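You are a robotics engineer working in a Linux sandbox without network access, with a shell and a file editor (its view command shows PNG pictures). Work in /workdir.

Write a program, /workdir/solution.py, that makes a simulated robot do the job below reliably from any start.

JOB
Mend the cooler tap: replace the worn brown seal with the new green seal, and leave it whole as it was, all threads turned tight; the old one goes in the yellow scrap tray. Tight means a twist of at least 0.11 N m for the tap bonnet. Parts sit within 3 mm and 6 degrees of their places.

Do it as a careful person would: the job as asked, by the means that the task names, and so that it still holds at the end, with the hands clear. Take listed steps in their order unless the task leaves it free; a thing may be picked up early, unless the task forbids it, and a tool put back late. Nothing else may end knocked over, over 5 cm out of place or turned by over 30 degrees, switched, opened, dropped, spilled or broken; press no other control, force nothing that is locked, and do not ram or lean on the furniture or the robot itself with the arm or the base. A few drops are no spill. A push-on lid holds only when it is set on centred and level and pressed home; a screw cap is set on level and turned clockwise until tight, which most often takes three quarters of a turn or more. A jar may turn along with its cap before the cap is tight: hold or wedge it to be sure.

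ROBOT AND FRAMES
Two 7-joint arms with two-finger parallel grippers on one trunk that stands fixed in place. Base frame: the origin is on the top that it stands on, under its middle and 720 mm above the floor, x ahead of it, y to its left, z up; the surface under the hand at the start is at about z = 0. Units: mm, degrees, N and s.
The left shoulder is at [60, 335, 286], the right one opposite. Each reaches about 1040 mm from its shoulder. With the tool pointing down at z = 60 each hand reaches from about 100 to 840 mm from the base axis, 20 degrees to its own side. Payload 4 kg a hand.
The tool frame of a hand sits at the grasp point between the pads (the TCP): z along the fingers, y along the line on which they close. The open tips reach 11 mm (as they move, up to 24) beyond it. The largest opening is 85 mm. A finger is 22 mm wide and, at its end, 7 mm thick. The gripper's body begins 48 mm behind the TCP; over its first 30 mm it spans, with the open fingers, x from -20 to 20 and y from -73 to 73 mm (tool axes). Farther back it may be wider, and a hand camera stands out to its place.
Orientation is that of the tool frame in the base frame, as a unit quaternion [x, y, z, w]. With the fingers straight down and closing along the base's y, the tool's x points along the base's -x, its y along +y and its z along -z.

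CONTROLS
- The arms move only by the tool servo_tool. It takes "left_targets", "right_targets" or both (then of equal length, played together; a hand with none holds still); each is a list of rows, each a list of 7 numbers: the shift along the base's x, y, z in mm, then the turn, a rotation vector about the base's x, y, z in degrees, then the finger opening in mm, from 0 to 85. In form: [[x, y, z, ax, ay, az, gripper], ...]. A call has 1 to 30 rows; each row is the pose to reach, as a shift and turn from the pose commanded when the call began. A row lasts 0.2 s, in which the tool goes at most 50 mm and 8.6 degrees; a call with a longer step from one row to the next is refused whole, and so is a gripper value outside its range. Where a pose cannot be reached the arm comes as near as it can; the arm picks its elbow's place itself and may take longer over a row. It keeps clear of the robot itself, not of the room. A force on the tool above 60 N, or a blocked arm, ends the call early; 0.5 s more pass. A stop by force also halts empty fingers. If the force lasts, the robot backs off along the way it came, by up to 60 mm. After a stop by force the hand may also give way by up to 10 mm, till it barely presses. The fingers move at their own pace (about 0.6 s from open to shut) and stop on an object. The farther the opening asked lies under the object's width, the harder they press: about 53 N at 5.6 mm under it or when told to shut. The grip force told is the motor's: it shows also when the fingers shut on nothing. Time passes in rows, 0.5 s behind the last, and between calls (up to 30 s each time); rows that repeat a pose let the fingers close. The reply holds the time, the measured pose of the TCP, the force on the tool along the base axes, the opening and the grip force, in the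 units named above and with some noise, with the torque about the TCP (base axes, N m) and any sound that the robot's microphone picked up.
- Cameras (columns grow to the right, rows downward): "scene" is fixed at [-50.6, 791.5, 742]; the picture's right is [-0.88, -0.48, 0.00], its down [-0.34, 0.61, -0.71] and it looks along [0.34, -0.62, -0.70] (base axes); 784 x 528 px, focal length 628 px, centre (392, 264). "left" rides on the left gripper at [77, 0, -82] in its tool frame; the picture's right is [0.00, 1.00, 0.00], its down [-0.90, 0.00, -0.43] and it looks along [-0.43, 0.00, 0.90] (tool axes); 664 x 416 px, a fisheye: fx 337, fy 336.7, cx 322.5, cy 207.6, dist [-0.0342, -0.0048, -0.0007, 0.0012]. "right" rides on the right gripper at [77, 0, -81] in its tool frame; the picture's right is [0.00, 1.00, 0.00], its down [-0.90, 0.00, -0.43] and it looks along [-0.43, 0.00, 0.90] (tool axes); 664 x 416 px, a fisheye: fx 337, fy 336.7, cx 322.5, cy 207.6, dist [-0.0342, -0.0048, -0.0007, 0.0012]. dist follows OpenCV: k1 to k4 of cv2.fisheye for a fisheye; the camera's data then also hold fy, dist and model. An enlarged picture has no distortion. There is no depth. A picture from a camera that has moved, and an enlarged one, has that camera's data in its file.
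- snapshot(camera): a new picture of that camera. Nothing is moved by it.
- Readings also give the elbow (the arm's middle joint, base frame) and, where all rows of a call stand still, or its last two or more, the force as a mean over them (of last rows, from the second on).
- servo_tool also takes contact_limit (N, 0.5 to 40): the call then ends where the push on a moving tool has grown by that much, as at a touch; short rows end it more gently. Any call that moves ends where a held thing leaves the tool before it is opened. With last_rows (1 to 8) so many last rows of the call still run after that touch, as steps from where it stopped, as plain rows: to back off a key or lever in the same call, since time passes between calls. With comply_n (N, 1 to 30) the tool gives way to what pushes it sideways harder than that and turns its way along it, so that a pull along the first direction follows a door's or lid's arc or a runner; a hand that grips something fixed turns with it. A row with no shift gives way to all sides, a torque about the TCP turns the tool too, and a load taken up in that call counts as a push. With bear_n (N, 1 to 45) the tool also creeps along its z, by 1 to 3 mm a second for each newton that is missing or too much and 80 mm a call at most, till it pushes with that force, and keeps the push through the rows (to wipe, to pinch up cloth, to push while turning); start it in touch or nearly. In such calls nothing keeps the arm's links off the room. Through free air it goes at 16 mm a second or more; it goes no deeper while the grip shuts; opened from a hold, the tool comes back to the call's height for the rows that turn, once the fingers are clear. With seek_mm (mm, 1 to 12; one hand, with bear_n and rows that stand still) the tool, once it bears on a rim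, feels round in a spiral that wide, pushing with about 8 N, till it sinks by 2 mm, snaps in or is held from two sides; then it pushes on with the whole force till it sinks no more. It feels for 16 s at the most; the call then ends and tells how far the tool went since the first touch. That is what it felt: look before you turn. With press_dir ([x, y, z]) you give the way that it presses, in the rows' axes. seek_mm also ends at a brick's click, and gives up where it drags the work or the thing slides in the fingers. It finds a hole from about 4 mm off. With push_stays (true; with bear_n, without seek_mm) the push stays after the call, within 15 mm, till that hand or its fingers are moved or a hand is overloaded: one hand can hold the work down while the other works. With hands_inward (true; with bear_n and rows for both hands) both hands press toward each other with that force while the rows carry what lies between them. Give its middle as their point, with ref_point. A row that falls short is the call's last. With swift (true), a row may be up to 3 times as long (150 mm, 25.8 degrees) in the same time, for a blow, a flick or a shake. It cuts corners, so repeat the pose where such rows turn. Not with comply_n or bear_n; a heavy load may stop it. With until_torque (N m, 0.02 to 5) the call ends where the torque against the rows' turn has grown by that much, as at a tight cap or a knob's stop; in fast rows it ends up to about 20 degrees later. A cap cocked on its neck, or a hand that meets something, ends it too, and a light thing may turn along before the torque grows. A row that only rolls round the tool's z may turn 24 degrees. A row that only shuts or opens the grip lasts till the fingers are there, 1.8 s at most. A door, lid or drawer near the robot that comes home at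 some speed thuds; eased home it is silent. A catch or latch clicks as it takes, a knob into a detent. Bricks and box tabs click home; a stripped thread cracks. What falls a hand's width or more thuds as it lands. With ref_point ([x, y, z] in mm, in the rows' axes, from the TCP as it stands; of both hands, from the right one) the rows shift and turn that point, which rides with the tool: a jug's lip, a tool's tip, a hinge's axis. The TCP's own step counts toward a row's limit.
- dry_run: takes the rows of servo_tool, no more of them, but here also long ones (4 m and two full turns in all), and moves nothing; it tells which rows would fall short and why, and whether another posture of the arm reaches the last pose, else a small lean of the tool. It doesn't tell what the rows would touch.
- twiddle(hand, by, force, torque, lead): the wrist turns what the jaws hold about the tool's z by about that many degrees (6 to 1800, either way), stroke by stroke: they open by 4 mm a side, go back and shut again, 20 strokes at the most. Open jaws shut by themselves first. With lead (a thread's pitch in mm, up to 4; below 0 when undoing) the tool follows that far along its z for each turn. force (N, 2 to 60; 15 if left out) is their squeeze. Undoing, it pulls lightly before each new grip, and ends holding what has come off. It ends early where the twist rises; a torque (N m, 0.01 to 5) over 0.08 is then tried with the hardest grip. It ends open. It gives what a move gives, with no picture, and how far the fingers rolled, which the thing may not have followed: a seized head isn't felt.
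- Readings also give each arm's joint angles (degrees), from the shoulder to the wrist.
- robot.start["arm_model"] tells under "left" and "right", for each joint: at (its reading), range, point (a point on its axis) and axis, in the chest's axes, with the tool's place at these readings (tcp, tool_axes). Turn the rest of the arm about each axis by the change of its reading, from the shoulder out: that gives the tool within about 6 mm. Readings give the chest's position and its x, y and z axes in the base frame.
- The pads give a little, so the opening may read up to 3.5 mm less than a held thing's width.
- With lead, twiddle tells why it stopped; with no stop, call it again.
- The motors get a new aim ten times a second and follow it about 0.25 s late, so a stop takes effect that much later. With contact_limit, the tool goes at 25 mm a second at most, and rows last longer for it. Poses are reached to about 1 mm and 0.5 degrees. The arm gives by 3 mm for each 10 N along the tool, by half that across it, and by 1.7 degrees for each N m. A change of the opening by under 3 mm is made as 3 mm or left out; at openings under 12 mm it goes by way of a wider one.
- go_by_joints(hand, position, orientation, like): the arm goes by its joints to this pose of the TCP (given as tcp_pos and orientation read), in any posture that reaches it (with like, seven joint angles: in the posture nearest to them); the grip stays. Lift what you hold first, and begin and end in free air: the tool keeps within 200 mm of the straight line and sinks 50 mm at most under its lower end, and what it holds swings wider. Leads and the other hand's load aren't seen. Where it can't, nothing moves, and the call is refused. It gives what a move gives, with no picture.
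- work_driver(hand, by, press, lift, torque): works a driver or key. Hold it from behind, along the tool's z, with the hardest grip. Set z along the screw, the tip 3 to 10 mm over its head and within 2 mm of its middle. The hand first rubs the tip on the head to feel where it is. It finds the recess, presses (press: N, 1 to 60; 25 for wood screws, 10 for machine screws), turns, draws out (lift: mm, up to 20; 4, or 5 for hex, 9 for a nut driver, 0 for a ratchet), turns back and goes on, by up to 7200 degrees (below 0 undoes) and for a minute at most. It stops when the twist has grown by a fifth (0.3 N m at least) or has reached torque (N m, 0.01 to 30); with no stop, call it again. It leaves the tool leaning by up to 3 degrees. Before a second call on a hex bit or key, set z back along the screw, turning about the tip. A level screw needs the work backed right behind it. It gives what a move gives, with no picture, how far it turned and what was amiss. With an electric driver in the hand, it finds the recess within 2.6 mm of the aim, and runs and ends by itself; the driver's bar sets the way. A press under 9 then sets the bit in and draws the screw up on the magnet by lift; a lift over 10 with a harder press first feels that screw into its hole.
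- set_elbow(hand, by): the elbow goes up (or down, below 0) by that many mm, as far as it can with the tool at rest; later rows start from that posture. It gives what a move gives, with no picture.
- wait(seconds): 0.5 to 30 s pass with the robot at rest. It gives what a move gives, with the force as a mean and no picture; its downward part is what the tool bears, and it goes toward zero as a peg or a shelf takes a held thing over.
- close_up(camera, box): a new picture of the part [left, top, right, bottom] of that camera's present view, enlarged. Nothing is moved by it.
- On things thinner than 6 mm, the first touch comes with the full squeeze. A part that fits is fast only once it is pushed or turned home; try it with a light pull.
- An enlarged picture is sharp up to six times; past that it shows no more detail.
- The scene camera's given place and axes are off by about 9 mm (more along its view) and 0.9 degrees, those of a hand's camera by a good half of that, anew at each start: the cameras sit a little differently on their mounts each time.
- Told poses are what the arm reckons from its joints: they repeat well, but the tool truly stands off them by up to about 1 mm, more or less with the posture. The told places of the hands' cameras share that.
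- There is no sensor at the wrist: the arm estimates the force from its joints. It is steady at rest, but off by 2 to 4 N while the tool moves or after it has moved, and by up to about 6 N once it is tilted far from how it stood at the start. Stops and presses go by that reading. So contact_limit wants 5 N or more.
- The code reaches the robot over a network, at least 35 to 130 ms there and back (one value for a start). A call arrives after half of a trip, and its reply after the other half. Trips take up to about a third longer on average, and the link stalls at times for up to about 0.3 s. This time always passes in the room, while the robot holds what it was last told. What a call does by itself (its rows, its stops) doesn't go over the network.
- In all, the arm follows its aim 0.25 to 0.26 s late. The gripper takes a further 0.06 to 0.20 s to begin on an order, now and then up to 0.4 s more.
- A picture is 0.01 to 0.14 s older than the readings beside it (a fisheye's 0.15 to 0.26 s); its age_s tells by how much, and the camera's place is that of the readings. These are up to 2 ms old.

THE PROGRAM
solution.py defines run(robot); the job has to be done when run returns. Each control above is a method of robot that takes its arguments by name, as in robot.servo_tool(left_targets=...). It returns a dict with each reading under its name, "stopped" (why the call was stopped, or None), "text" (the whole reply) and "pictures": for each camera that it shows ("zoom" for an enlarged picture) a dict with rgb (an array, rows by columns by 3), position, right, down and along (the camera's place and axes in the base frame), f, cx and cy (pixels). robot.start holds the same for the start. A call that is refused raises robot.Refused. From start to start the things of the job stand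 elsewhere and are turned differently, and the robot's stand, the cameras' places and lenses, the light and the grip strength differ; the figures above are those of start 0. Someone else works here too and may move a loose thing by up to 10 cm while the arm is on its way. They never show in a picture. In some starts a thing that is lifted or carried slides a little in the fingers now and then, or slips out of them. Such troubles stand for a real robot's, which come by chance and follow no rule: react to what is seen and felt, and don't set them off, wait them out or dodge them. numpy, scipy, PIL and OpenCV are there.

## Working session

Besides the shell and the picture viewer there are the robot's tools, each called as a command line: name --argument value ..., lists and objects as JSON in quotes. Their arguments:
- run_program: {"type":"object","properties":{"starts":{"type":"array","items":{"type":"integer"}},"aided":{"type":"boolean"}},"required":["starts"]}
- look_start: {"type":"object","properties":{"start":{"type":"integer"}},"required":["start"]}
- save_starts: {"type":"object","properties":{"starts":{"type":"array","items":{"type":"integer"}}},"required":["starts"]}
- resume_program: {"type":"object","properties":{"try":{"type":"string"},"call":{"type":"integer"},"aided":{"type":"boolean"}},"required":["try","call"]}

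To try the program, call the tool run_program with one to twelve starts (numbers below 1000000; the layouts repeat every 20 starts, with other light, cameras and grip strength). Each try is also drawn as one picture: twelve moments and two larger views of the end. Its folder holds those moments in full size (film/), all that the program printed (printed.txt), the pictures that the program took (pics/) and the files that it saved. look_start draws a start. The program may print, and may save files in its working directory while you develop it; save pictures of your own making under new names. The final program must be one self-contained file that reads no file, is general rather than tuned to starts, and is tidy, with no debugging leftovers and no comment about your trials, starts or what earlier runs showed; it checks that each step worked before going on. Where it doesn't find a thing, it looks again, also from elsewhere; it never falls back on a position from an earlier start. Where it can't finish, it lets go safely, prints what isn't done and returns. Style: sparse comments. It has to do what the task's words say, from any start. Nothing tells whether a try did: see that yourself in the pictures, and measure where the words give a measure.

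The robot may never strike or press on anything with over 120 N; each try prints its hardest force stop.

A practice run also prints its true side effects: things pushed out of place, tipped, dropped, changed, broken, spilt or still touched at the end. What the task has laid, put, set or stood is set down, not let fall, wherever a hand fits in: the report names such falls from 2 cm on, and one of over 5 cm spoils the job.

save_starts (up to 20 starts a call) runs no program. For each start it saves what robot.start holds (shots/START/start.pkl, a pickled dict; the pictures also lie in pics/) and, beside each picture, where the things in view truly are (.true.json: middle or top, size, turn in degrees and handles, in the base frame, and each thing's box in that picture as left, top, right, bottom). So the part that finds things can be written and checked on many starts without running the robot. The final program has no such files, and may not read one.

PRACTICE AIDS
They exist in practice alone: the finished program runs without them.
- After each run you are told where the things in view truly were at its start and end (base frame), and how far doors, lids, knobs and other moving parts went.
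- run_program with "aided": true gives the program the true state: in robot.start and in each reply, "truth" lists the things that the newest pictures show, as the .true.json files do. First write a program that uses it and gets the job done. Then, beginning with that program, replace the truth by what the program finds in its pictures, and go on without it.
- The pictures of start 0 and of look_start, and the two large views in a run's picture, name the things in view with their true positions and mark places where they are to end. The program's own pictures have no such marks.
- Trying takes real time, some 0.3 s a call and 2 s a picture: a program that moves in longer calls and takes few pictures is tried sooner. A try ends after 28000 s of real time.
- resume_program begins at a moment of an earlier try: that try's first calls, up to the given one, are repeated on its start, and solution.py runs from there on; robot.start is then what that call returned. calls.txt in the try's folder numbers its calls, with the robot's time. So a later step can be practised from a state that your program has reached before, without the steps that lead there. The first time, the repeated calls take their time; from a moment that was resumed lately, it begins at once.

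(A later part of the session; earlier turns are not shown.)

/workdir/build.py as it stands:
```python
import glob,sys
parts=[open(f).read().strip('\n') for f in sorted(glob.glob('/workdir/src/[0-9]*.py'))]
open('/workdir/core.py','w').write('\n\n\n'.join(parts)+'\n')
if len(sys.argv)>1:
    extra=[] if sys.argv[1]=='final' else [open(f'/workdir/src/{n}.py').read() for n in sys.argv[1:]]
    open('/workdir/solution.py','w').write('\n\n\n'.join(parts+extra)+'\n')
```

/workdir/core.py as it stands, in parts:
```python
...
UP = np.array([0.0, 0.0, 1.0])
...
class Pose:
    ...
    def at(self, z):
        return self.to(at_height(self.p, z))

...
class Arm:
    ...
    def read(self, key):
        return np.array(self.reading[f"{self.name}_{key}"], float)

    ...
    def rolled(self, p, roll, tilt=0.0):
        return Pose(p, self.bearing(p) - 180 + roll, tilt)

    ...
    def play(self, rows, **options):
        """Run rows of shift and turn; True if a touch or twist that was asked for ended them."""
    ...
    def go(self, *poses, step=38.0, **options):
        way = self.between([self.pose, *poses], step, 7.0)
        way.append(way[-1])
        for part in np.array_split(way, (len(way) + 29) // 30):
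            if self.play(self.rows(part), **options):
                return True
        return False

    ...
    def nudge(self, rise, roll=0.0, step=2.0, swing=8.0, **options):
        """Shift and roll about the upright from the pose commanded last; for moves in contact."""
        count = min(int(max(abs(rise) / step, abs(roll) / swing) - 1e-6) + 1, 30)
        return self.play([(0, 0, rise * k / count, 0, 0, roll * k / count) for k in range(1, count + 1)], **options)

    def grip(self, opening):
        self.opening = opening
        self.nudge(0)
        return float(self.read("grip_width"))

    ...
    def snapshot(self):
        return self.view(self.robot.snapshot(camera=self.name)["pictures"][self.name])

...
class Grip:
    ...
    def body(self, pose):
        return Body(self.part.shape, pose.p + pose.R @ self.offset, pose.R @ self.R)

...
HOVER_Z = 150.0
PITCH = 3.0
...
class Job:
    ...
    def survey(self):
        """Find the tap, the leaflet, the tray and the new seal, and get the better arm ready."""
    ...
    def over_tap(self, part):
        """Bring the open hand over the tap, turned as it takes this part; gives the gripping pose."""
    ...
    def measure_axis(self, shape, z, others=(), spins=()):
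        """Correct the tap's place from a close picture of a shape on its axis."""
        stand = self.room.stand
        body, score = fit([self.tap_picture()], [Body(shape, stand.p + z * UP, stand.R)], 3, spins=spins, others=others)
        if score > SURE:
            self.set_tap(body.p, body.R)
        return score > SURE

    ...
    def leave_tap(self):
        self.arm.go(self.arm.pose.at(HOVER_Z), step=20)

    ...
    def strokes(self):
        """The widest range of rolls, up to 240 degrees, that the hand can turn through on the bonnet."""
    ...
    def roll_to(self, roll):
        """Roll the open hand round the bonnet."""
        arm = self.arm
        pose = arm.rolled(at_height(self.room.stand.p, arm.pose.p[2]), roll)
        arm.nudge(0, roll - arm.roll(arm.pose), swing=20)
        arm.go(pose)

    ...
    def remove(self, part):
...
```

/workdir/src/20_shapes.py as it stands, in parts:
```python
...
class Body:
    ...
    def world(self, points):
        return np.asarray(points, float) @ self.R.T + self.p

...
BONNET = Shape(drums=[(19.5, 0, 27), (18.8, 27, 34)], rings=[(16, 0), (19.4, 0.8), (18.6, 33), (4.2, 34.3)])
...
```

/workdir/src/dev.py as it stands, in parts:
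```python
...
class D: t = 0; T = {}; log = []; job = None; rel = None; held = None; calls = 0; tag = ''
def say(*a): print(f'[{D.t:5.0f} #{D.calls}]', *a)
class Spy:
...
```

```bash
cd /workdir && grep -n "done: put the spring in" -B3 runs/012_start*/printed.txt | cut -c1-170; grep -n "strokes" runs/012_start*/printed.txt | cut -c1-170; sed -n 305,336p runs/012_start5/calls.txt
```

```text
runs/012_start1/printed.txt-48-[  344 #240] servo_tool {'contact_limit': 7} right [187.9, -0.9, 92.4] F [-1.6, -0.9, 1.5] Tz 0.06 w 14.0 [ 62  26  -9 121   7  33   0] sto
runs/012_start1/printed.txt-49-[  344 #240] insert ['spring'] -> [188.   -0.6  93. ] [187.9  -0.9  92.4] 7 0
runs/012_start1/printed.txt-50-[  347 #245] fit on_axis SPRING p [187.7  -0.4  58.4] yaw -179.8 up 1.0 score 0.48 err [0.7 0.6 0.4] -82.0 0 cpu 0.3 log 16
runs/012_start1/printed.txt:51:done: put the spring in
--
runs/012_start13/printed.txt-45-[  328 #243] servo_tool {'contact_limit': 7} right [348.7, -62.1, 90.9] F [0.8, -0.9, 0.8] Tz 0.27 w 14.3 [ 44  29   2 114  -2  37   4] st
runs/012_start13/printed.txt-46-[  328 #243] insert ['spring'] -> [348.6 -62.4  91.4] [348.7 -62.1  90.9] 2 0
runs/012_start13/printed.txt-47-[  332 #248] fit on_axis SPRING p [349.2 -62.   57.8] yaw -89.6 up 1.0 score 0.48 err [-0.8 -0.  -0.2] 26.0 0 cpu 0.3 log 16
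runs/012_start13/printed.txt:48:done: put the spring in
--
runs/012_start2/printed.txt-38-[  291 #201] servo_tool {'contact_limit': 7} right [350.5, -62.1, 89.8] F [-0.5, -1.3, 7.7] Tz 0.02 w 15.2 [ 48  30   8 114  -7  37   9] st
runs/012_start2/printed.txt-39-[  291 #201] insert ['spring'] -> [350.3 -62.7  92.1] [350.5 -62.1  89.8] 2 0
runs/012_start2/printed.txt-40-[  295 #206] fit on_axis SPRING p [350.8 -63.2  57.4] yaw -90.2 up 1.0 score 0.54 err [ 0.8 -0.2 -0.6] 0.0 0 cpu 0.2 log 12
runs/012_start2/printed.txt:41:done: put the spring in
--
runs/012_start5/printed.txt-57-[  394 #280] servo_tool {'contact_limit': 7} right [289.1, 299.0, 90.2] F [0.4, -0.2, 2.3] Tz 0.01 w 13.9 [ 66  62 -13  45  12  74   0] sto
runs/012_start5/printed.txt-58-[  394 #280] insert ['spring'] -> [288.7 298.6  92.3] [289.1 299.   90.2] 5 0
runs/012_start5/printed.txt-59-[  397 #285] fit on_axis SPRING p [289.6 298.7  57.2] yaw -179.6 up 1.0 score 0.48 err [-0.4 -0.3 -0.8] -83.0 0 cpu 0.3 log 20
runs/012_start5/printed.txt:60:done: put the spring in
runs/012_start1/printed.txt:13:[   92 #67] strokes [] -> (-120.0, 120.0) [189.3  -1.1 149.4] 7 0
runs/012_start1/printed.txt:57:[  384 #272] strokes [] -> (-120.0, 120.0) [187.8  -1.1  90.1] 6 0
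runs/012_start13/printed.txt:13:[   93 #68] strokes [] -> (-120.0, 120.0) [349.9 -61.9 150. ] 3 0
runs/012_start13/printed.txt:54:[  366 #274] strokes [] -> (-120.0, 120.0) [348.7 -62.   91.1] 2 0
runs/012_start2/printed.txt:13:[   97 #69] strokes [] -> (-120.0, 120.0) [350.5 -61.5 150.4] 2 0
runs/012_start2/printed.txt:47:[  328 #231] strokes [] -> (-120.0, 120.0) [349.7 -62.1  90.9] 2 0
runs/012_start5/printed.txt:13:[   95 #69] strokes [] -> (-120.0, 120.0) [287.8 298.9 149.5] 5 0
runs/012_start5/printed.txt:66:[  432 #310] strokes [] -> (-120.0, 120.0) [288.1 299.7  91.6] 5 0
runs/012_start5/printed.txt:72:[  521 #354] strokes [] -> (-120.0, 120.0) [287.8 298.6 150.2] 5 0
runs/012_start5/printed.txt:80:[  649 #421] strokes [] -> (-120.0, 120.0) [289.2 298.9  93.5] 5 0
runs/012_start5/printed.txt:103:[  836 #531] strokes [] -> (-120.0, 120.0) [288.3 298.6 150.3] 5 0
runs/012_start5/printed.txt:111:[  956 #593] strokes [] -> (-120.0, 120.0) [288.  300.   91.1] 5 0
runs/012_start5/printed.txt:121:[ 1072 #651] strokes [] -> (-120.0, 120.0) [288.2 299.  149.8] 5 0
runs/012_start5/printed.txt:129:[ 1192 #715] strokes [] -> (-120.0, 120.0) [288.  300.2  91.2] 5 0
305 422.6 s servo_tool
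306 423.8 s servo_tool
307 425.0 s servo_tool
308 426.2 s servo_tool
309 431.1 s servo_tool
310 432.3 s servo_tool
311 433.5 s servo_tool
312 435.9 s servo_tool
313 437.1 s servo_tool
314 438.3 s servo_tool
315 443.6 s servo_tool
316 444.6 s servo_tool
317 449.2 s servo_tool
318 450.4 s servo_tool
319 451.9 s servo_tool
320 457.7 s servo_tool
321 458.8 s servo_tool
322 463.5 s servo_tool
323 464.7 s servo_tool
324 466.7 s servo_tool
325 473.2 s servo_tool
326 474.4 s servo_tool
327 479.2 s servo_tool
328 480.4 s servo_tool
329 482.0 s servo_tool
330 487.4 s servo_tool
331 488.4 s servo_tool
332 493.1 s servo_tool
333 494.2 s servo_tool
334 495.9 s servo_tool
335 499.7 s servo_tool
336 500.6 s servo_tool
```

```bash
cd /workdir && cat ex/e5.py | head -60; cat runs/007_start11/printed.txt | cut -c1-260 | head -80; cat ex/lib.py | head -60
```

```text
def run(robot):
    a=A(robot,'right'); T=np.array([350,-62,0.]); a.g=0; R=down(30)
    def at(P,z,R=R):
        a.go(P+[0,0,z],R); a.show('at')
    def touch(d,f=6):
        a.rel([0,0,-d],step=1.5,contact_limit=f); a.show('touch')
    for i in range(3):
        t=time.time()
        a.call('twiddle',hand='right',by=1400,lead=3,force=30,torque=0.18); print('real',time.time()-t)
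        if a.last['stopped']: break
    a.zoom('scene',T+[0,0,80],40,'a')
    a.call('wait',seconds=1)
    a.grip(0); a.show('grip')
    for i in range(6):
        a.servo([[0,0,0,0,0,-0.25,0]]*5); a.show('twist')
    a.grip(60);a.show('open')
    at(T,150)
    P=np.array([450,-200,0.]); a.g=40
    at(P,150,down(45)); at(P,26,down(45)); a.grip(0); at(P,150,down(45)); at(T,150,down(90)); at(T,130,down(90)); touch(20)
    a.zoom('scene',T+[0,0,80],40,'b')
    for i in range(6):
        a.servo([[0,0,-1.5,0,0,0,0]]*3); a.show('push')
    a.zoom('scene',T+[0,0,80],40,'c')
twiddle t 338.5 [350.0, -61.9, 82.0] [ 7.97e+01 -3.00e-02  3.20e-01] F [-0.5, -0.3, -0.6] T [0.14, 0.15, -0.03] w 57.6 0.0 j7 -117.4 ['fingers rolled: 1030.0', 'strokes: 6'] 
real 74.8785011768341
twiddle t 353.3 [350.0, -62.1, 82.0] [93.81 -0.23  0.41] F [0.1, 1.1, 0.8] T [-0.03, 0.13, 0.06] w 57.6 0.1 j7 -106.3 ['fingers rolled: 31.0', 'strokes: 2', 'stopped: the twist at the wrist rose to the torque asked for'] 
real 15.289186000823975
     a new green seal [349.0, -62.0, 71.0] [21.0, 21.0, 61.0] 111.0 0 [40.0, 101.0]
     a tap spring [350.0, -62.0, 70.0] [15.0, 15.0, 24.0] 8.0 0 [58.0, 82.0]
     a tap bonnet [350.0, -62.0, 69.0] [39.0, 39.0, 34.0] 31.0 0 [52.0, 87.0]
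     a blue tap paddle [435.0, -215.0, 10.0] [30.0, 62.0, 20.0] -45.0 0 [0.0, 20.0]
     a worn brown seal [570.0, -43.0, 35.0] [21.0, 21.0, 61.0] 1.0 0 [4.0, 65.0]
wait t 355.4 [350.0, -62.1, 82.0] [93.81 -0.23  0.41] F [0.1, 1.1, 0.9] T [-0.02, 0.12, 0.06] w 57.6 0.0 j7 -106.3  
grip t 356.8 [350.0, -62.1, 82.1] [93.81 -0.23  0.41] F [0.1, 1.1, 1.0] T [-0.03, 0.13, 0.06] w 38.7 36.5 j7 -106.3  
twist t 358.4 [350.0, -62.1, 82.1] [93.57 -0.23  0.41] F [0.2, 1.0, 0.8] T [-0.02, 0.15, 0.19] w 38.7 36.7 j7 -106.5  
twist t 360.0 [350.0, -62.1, 82.1] [93.57 -0.23  0.41] F [0.1, 1.0, 0.8] T [-0.03, 0.14, 0.2] w 38.7 36.8 j7 -106.5  
twist t 361.6 [350.0, -62.1, 82.1] [93.4  -0.23  0.41] F [0.2, 0.9, 0.9] T [-0.03, 0.15, 0.23] w 38.7 36.4 j7 -106.6  
twist t 363.2 [350.0, -62.1, 82.1] [93.08 -0.23  0.41] F [0.1, 0.9, 0.8] T [0.0, 0.15, 0.23] w 38.7 36.9 j7 -106.9  
twist t 364.8 [350.0, -62.1, 82.1] [92.92 -0.23  0.41] F [0.1, 0.9, 0.8] T [-0.02, 0.14, 0.23] w 38.7 36.9 j7 -107.0  
twist t 366.4 [350.0, -62.1, 82.1] [92.59 -0.23  0.41] F [0.1, 0.8, 0.8] T [-0.01, 0.14, 0.22] w 38.7 36.4 j7 -107.3  
open t 368.0 [350.0, -62.1, 82.0] [92.11 -0.24  0.41] F [0.1, 1.0, 0.8] T [0.02, 0.19, 0.01] w 59.5 0.0 j7 -107.7  
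at t 370.2 [349.4, -62.3, 150.2] [30.13  0.22 -0.06] F [0.6, -0.3, -0.5] T [0.0, 0.35, 0.01] w 59.5 0.1 j7 -164.3  
at t 371.9 [450.2, -200.7, 149.5] [44.92 -0.41 -0.08] F [0.1, -0.3, 0.6] T [0.02, 0.21, 0.03] w 39.7 0.2 j7 -127.7  
at t 373.3 [450.2, -200.0, 26.0] [45.03  0.15  0.06] F [-0.7, -0.9, 1.0] T [0.12, 0.01, -0.07] w 39.7 0.0 j7 -116.3  
at t 377.1 [449.5, -198.8, 149.2] [45.03  0.15  0.06] F [0.1, 0.0, -0.1] T [0.05, 0.07, 0.11] w 20.0 35.7 j7 -127.7  
at t 379.0 [349.8, -62.5, 150.4] [89.92 -0.    0.32] F [0.3, -1.4, 0.4] T [0.14, -0.04, -0.07] w 20.0 36.9 j7 -114.8  
at t 379.9 [350.9, -61.5, 129.3] [ 9.0e+01 -8.0e-02 -2.4e-01] F [-0.3, -0.1, 1.2] T [0.19, 0.0, 0.23] w 20.0 37.1 j7 -113.8  
touch t 383.4 [350.1, -61.6, 114.2] [90.    0.   -0.16] F [-1.3, -0.2, 1.4] T [-0.02, -0.17, 0.16] w 20.0 36.8 j7 -112.6 ["stopped in row 14 (right hand): the force on the tool changed by as much as was asked; the commanded pose now lies on the row's line, as 
     b new green seal [350.0, -62.0, 71.0] [21.0, 21.0, 61.0] 111.0 1 [40.0, 101.0]
     b tap spring [350.0, -63.0, 70.0] [15.0, 15.0, 24.0] 8.0 1 [58.0, 82.0]
     b tap bonnet [350.0, -62.0, 69.0] [39.0, 39.0, 34.0] 30.0 0 [52.0, 87.0]
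     b blue tap paddle [350.0, -83.0, 98.0] [30.0, 62.0, 20.0] 0.0 0 [88.0, 108.0]
     b worn brown seal [570.0, -43.0, 35.0] [21.0, 21.0, 61.0] 1.0 0 [4.0, 65.0]
push t 384.9 [350.1, -61.4, 114.2] [90.    0.   -0.16] F [-1.6, -0.3, 3.0] T [-0.02, -0.16, 0.15] w 20.0 36.9 j7 -112.6  
push t 386.1 [350.1, -61.4, 114.1] [90.    0.   -0.16] F [-2.5, -1.2, 7.8] T [-0.04, -0.15, 0.15] w 20.0 36.5 j7 -112.5  
push t 387.4 [350.1, -61.3, 114.1] [90.    0.   -0.16] F [-3.1, -1.6, 10.1] T [-0.06, -0.12, 0.16] w 20.0 36.6 j7 -112.5  
push t 388.6 [350.2, -61.3, 114.0] [90.    0.   -0.16] F [-4.0, -2.4, 14.7] T [-0.09, -0.11, 0.15] w 20.0 36.5 j7 -112.5  
push t 389.8 [350.2, -61.2, 114.0] [89.84  0.   -0.16] F [-4.5, -2.9, 17.1] T [-0.11, -0.1, 0.15] w 20.0 37.0 j7 -112.5  
push t 391.0 [349.8, -61.7, 113.1] [89.84  0.   -0.16] F [-5.7, -4.6, 19.4] T [-0.07, -0.07, 0.13] w 20.0 36.5 j7 -112.4 ['heard: snap'] 
     c new green seal [350.0, -62.0, 71.0] [21.0, 21.0, 61.0] 111.0 0 [40.0, 101.0]
     c tap spring [350.0, -62.0, 70.0] [15.0, 15.0, 24.0] 8.0 0 [58.0, 82.0]
     c tap bonnet [350.0, -62.0, 69.0] [39.0, 39.0, 34.0] 30.0 0 [52.0, 87.0]
     c blue tap paddle [350.0, -83.0, 97.0] [30.0, 62.0, 20.0] 0.0 0 [87.0, 107.0]
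     c worn brown seal [570.0, -43.0, 35.0] [21.0, 21.0, 61.0] 1.0 0 [4.0, 65.0]
import numpy as np, time
from PIL import Image
from scipy.spatial.transform import Rotation as Rot
def down(yaw):
    # yaw: direction in which the camera looks (minus tool x)
    return Rot.from_euler('z',yaw,degrees=True)*Rot.from_quat([0,1,0,0])
class A:
    def __init__(s,robot,h):
        s.r=robot; s.h=h; s.last=robot.start; s.n=0
    @property
    def p(s): return np.array(s.last[s.h+'_tcp_pos'],float)
    @property
    def R(s): return Rot.from_quat(s.last[s.h+'_orientation'])
    def show(s,tag=''):
        l=s.last;h=s.h
        e=(s.R*down(0).inv()).as_euler('zyx',degrees=True).round(2)
        extra={k:v for k,v in l.items() if not k.startswith(('left','right','chest')) and k not in('text','pictures','truth','time','stopped','arm_model')}
        txt=[x for x in l['text'].split('\n') if not x.startswith(('left','right','chest','time'))]
        print(tag,'t',l['time'],l[h+'_tcp_pos'],e,'F',l[h+'_ft_force'],'T',l[h+'_torque'],'w',l[h+'_grip_width'],l[h+'_grasp_force'],'j7',l[h+'_joint angles'][6],[x[:150] for x in txt] or '',list(l.get('pictures',{})) or '')
    def servo(s,rows,**k):
        s.last=s.r.servo_tool(**{s.h+'_targets':[list(map(float,r)) for r in rows]},**k); return s.last
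    def go(s,p,R=None,g=None,step=40,**k):
        if g is not None: s.g=g
        for it in range(5):
            d=np.array(p,float)-s.p; rv=((R or s.R)*s.R.inv()).as_rotvec(degrees=True) if R is not None else np.zeros(3)
            n=int(max(np.linalg.norm(d)/step,np.linalg.norm(rv)/8))+1
            s.servo([[*(d*i/n),*(rv*i/n),s.g] for i in range(1,min(n,30)+1)],**k)
            if n<=30 or s.last['stopped']: break
    def rel(s,d,step=10,**k): s.go(s.p+d,step=step,**k)
    def grip(s,g):
        s.g=g; s.servo([[0,0,0,0,0,0,g]]*3)
    def call(s,name,**k):
        s.last=getattr(s.r,name)(**k); s.show(name)
    def zoom(s,cam,P,mm,name):
        if cam=='scene' and hasattr(s,'sc'): c=s.sc
        else:
            c=s.r.snapshot(camera=cam)['pictures'][cam]
            if cam=='scene': s.sc=c
        v=np.array(P)-c['position']; x,y,z=v@c['right'],v@c['down'],v@c['along']
        if cam!='scene':
            r=np.hypot(x,y); th=np.arctan2(r,z); u,w=c['cx']+c['f']*th*x/r,c['cy']+c['f']*th*y/r
        else: u,w=c['cx']+c['f']*x/z,c['cy']+c['f']*y/z
        h=c['f']*mm/np.linalg.norm(v); H,W=c['rgb'].shape[:2]
        r=s.r.close_up(camera=cam,box=[int(max(0,u-h)),int(max(0,w-h)),int(min(W,u+h)),int(min(H,w+h))])
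        Image.fromarray(r['pictures']['zoom']['rgb']).save(name+'.png')
        for t in r.get('truth',[]):
            if t['name'] not in('thing','cooler tap leaflet') and 'tray' not in t['name']: print('    ',name,*[v for k,v in t.items() if k!='box'])
        return r
```

```bash
cd /workdir && cat > src/exp1.py <<'EOF'
def run(robot):
    spy = Spy(robot); j = D.job = Job(spy)
    j.survey(); j.remove(j.paddle)
    arm, part = j.arm, j.bonnet
    arm.opening = part.opening
    j.over_tap(part); j.measure_axis(BONNET, part.seat, [j.old_seal.body])
    first, last = j.strokes()
    pose = arm.rolled(part.body.world((part.grip + part.depth) * UP), 0)
    arm.go(pose.at(HOVER_Z)); arm.opening = 54; arm.go(pose, step=10)
    def yaw():
        spy.snapshot(camera=arm.name); t = D.T['tap bonnet']; return t['yaw'], t['centre'][2]
    def roll(by, n=6):
        arm.play([(0, 0, 0, 0, 0, by * min(k, n) / n) for k in range(1, n + 5)])
        return float(arm.read('torque')[2])
    def probe(r, opening):
        j.roll_to(np.clip(r, first + 25, last))
        t0 = roll(-6, 3); w = arm.grip(opening); tg = roll(0, 1); gf = arm.read('grasp_force')
        t1 = roll(-5, 5); f1 = arm.read('ft_force'); p1 = arm.pose.p; t1b = roll(-5, 5); arm.grip(54); t2 = roll(0, 1); t3 = roll(-4, 2)
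        say(f'probe roll {r} open {opening} w {w} gf {gf}: free {t0} grip {tg} turn {t1} {t1b} open {t2} free {t3}', f1, p1 - arm.pose.p, yaw())
    say('yaw', yaw())
    for r in (-70, 0, 50, 110):
        probe(r, 36.5)
    for r in (-70, 0, 50, 110):
        probe(r, 0)
    for k in range(2):
        j.roll_to(first); arm.grip(0); arm.nudge(PITCH * (last - first) / 360, last - first, swing=20); arm.grip(54)
    say('loose', yaw())
    for r in (-70, 0, 50, 110):
        probe(r, 36.5)
    for r in (-70, 0, 50, 110):
        probe(r, 0)
    for k in range(3):
        j.roll_to(last); arm.grip(36.5); s = arm.nudge(-PITCH * (last - first) / 360 * (k < 2), first - last, swing=10); t = arm.read('torque')[2]; arm.grip(54)
        say('stroke', s, t, yaw())
    for r in (0, 50):
        probe(r, 0)
    j.leave_tap(); say('END'); print(' ' * 3000)
EOF
python3 build.py dev exp1
```

```text
(no output)
```

run_program --starts '[1,2,5,7,0,10]' --aided true

```text
start 1: the program ran to its end; ended at 465 s after 297 calls; force stops 0; side effects: none; picture: runs/013_start1/film.png
truly, at the start (base frame, mm): new green seal middle [199.0, 183.0, 31.0], turned 133.0 degrees; tap bonnet middle [188.0, 0.0, 69.0], turned -90.0 degrees; blue tap paddle middle [167.0, 0.0, 97.0], turned -90.0 degrees; yellow scrap tray inside top [208.0, -220.0, 4.0], turned -90.0 degrees; cooler tap leaflet middle [532.0, -87.0, 133.0], turned -89.0 degrees; yellow scrap tray middle [208.0, -220.0, 13.0], turned -90.0 degrees; thing middle [379.0, -521.0, 43.0], turned 180.0 degrees
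truly, at the end (base frame, mm): new green seal middle [199.0, 183.0, 31.0], turned 133.0 degrees; tap spring middle [188.0, 0.0, 70.0], turned -87.0 degrees; tap bonnet middle [188.0, 0.0, 69.0], turned -90.0 degrees; blue tap paddle middle [278.0, 140.0, 10.0], turned -90.0 degrees; worn brown seal middle [188.0, 0.0, 71.0], turned -87.0 degrees; yellow scrap tray inside top [208.0, -220.0, 4.0], turned -90.0 degrees; yellow scrap tray middle [208.0, -220.0, 13.0], turned -90.0 degrees; cooler tap leaflet middle [532.0, -87.0, 133.0], turned -89.0 degrees

start 2: the program ran to its end; ended at 466 s after 297 calls; force stops 0; side effects: none; picture: runs/013_start2/film.png
truly, at the start (base frame, mm): new green seal middle [444.0, -33.0, 31.0], turned -104.0 degrees; tap bonnet middle [350.0, -62.0, 69.0], turned 0.0 degrees; blue tap paddle middle [350.0, -83.0, 97.0], turned 0.0 degrees; yellow scrap tray inside top [570.0, -42.0, 4.0], turned 0.0 degrees; cooler tap leaflet middle [401.0, 229.0, 133.0], turned 16.0 degrees; yellow scrap tray middle [570.0, -42.0, 13.0], turned 0.0 degrees
truly, at the end (base frame, mm): new green seal middle [444.0, -33.0, 31.0], turned -104.0 degrees; tap spring middle [350.0, -62.0, 70.0], turned 3.0 degrees; tap bonnet middle [350.0, -62.0, 69.0], turned 0.0 degrees; blue tap paddle middle [350.0, -219.0, 10.0], turned 30.0 degrees; worn brown seal middle [350.0, -62.0, 71.0], turned 3.0 degrees; yellow scrap tray inside top [570.0, -42.0, 4.0], turned 0.0 degrees; yellow scrap tray middle [570.0, -42.0, 13.0], turned 0.0 degrees; cooler tap leaflet middle [401.0, 229.0, 133.0], turned 16.0 degrees

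start 5: the program ran to its end; ended at 474 s after 296 calls; force stops 0; side effects: none; picture: runs/013_start5/film.png
truly, at the start (base frame, mm): new green seal middle [206.0, 414.0, 31.0], turned 152.0 degrees; tap bonnet middle [288.0, 300.0, 69.0], turned -90.0 degrees; blue tap paddle middle [267.0, 300.0, 97.0], turned -90.0 degrees; yellow scrap tray inside top [308.0, 80.0, 4.0], turned -90.0 degrees; cooler tap leaflet middle [526.0, 396.0, 133.0], turned -72.0 degrees; yellow scrap tray middle [308.0, 80.0, 13.0], turned -90.0 degrees; thing middle [479.0, -221.0, 43.0], turned 180.0 degrees
truly, at the end (base frame, mm): new green seal middle [206.0, 414.0, 31.0], turned 152.0 degrees; tap spring middle [288.0, 300.0, 70.0], turned -90.0 degrees; tap bonnet middle [288.0, 300.0, 69.0], turned -90.0 degrees; blue tap paddle middle [159.0, 156.0, 10.0], turned -76.0 degrees; worn brown seal middle [288.0, 300.0, 71.0], turned -90.0 degrees; yellow scrap tray inside top [308.0, 80.0, 4.0], turned -90.0 degrees; cooler tap leaflet middle [526.0, 396.0, 133.0], turned -72.0 degrees; yellow scrap tray middle [308.0, 80.0, 13.0], turned -90.0 degrees

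start 7: the program ran to its end; ended at 476 s after 297 calls; force stops 0; side effects: none; picture: runs/013_start7/film.png
truly, at the start (base frame, mm): new green seal middle [391.0, -167.0, 31.0], turned -125.0 degrees; tap bonnet middle [238.0, -350.0, 69.0], turned -90.0 degrees; blue tap paddle middle [217.0, -350.0, 97.0], turned -90.0 degrees; yellow scrap tray inside top [258.0, -570.0, 4.0], turned -90.0 degrees; thing middle [606.0, 172.0, 43.0], turned -180.0 degrees; thing middle [428.0, 171.0, 42.0], turned 180.0 degrees; cooler tap leaflet middle [529.0, -280.0, 133.0], turned -91.0 degrees; yellow scrap tray middle [258.0, -570.0, 13.0], turned -90.0 degrees
truly, at the end (base frame, mm): new green seal middle [391.0, -167.0, 31.0], turned -125.0 degrees; tap spring middle [238.0, -350.0, 70.0], turned -90.0 degrees; tap bonnet middle [238.0, -350.0, 69.0], turned -90.0 degrees; blue tap paddle middle [259.0, -200.0, 10.0], turned -90.0 degrees; worn brown seal middle [238.0, -350.0, 71.0], turned -90.0 degrees; yellow scrap tray inside top [258.0, -570.0, 4.0], turned -90.0 degrees; yellow scrap tray middle [258.0, -570.0, 13.0], turned -90.0 degrees; cooler tap leaflet middle [529.0, -280.0, 133.0], turned -91.0 degrees

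start 0: the program ran to its end; ended at 474 s after 297 calls; force stops 0; side effects: none; picture: runs/013_start0/film.png
truly, at the start (base frame, mm): new green seal middle [195.0, 512.0, 31.0], turned -97.0 degrees; tap bonnet middle [238.0, 300.0, 69.0], turned -90.0 degrees; blue tap paddle middle [217.0, 300.0, 97.0], turned -90.0 degrees; yellow scrap tray inside top [258.0, 80.0, 4.0], turned -90.0 degrees; cooler tap leaflet middle [434.0, 402.0, 133.0], turned -84.0 degrees; yellow scrap tray middle [258.0, 80.0, 13.0], turned -90.0 degrees; thing middle [429.0, -221.0, 43.0], turned 180.0 degrees; thing middle [428.0, 821.0, 42.0], turned 180.0 degrees
truly, at the end (base frame, mm): new green seal middle [195.0, 512.0, 31.0], turned -97.0 degrees; tap spring middle [238.0, 300.0, 70.0], turned -90.0 degrees; tap bonnet middle [238.0, 300.0, 69.0], turned -90.0 degrees; blue tap paddle middle [384.0, -8.0, 10.0], turned -125.0 degrees; worn brown seal middle [238.0, 300.0, 71.0], turned -90.0 degrees; yellow scrap tray inside top [258.0, 80.0, 4.0], turned -90.0 degrees; cooler tap leaflet middle [434.0, 402.0, 133.0], turned -84.0 degrees; yellow scrap tray middle [258.0, 80.0, 13.0], turned -90.0 degrees

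start 10: the program ran to its end; ended at 470 s after 300 calls; force stops 0; side effects: none; picture: runs/013_start10/film.png
truly, at the start (base frame, mm): new green seal middle [225.0, 11.0, 31.0], turned 110.0 degrees; tap bonnet middle [288.0, -200.0, 69.0], turned -90.0 degrees; blue tap paddle middle [267.0, -200.0, 97.0], turned -90.0 degrees; yellow scrap tray inside top [183.0, -132.0, 4.0], turned 67.0 degrees; cooler tap leaflet middle [509.0, -128.0, 133.0], turned -73.0 degrees; thing middle [479.0, -721.0, 43.0], turned 180.0 degrees; thing middle [655.0, -719.0, 44.0], turned 180.0 degrees
truly, at the end (base frame, mm): new green seal middle [225.0, 11.0, 31.0], turned 110.0 degrees; tap spring middle [288.0, -200.0, 70.0], turned -90.0 degrees; tap bonnet middle [288.0, -200.0, 69.0], turned -90.0 degrees; blue tap paddle middle [280.0, -55.0, 10.0], turned -104.0 degrees; worn brown seal middle [288.0, -200.0, 71.0], turned -90.0 degrees; yellow scrap tray inside top [183.0, -132.0, 4.0], turned 67.0 degrees; yellow scrap tray middle [183.0, -132.0, 13.0], turned 67.0 degrees; cooler tap leaflet middle [509.0, -128.0, 133.0], turned -73.0 degrees
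```

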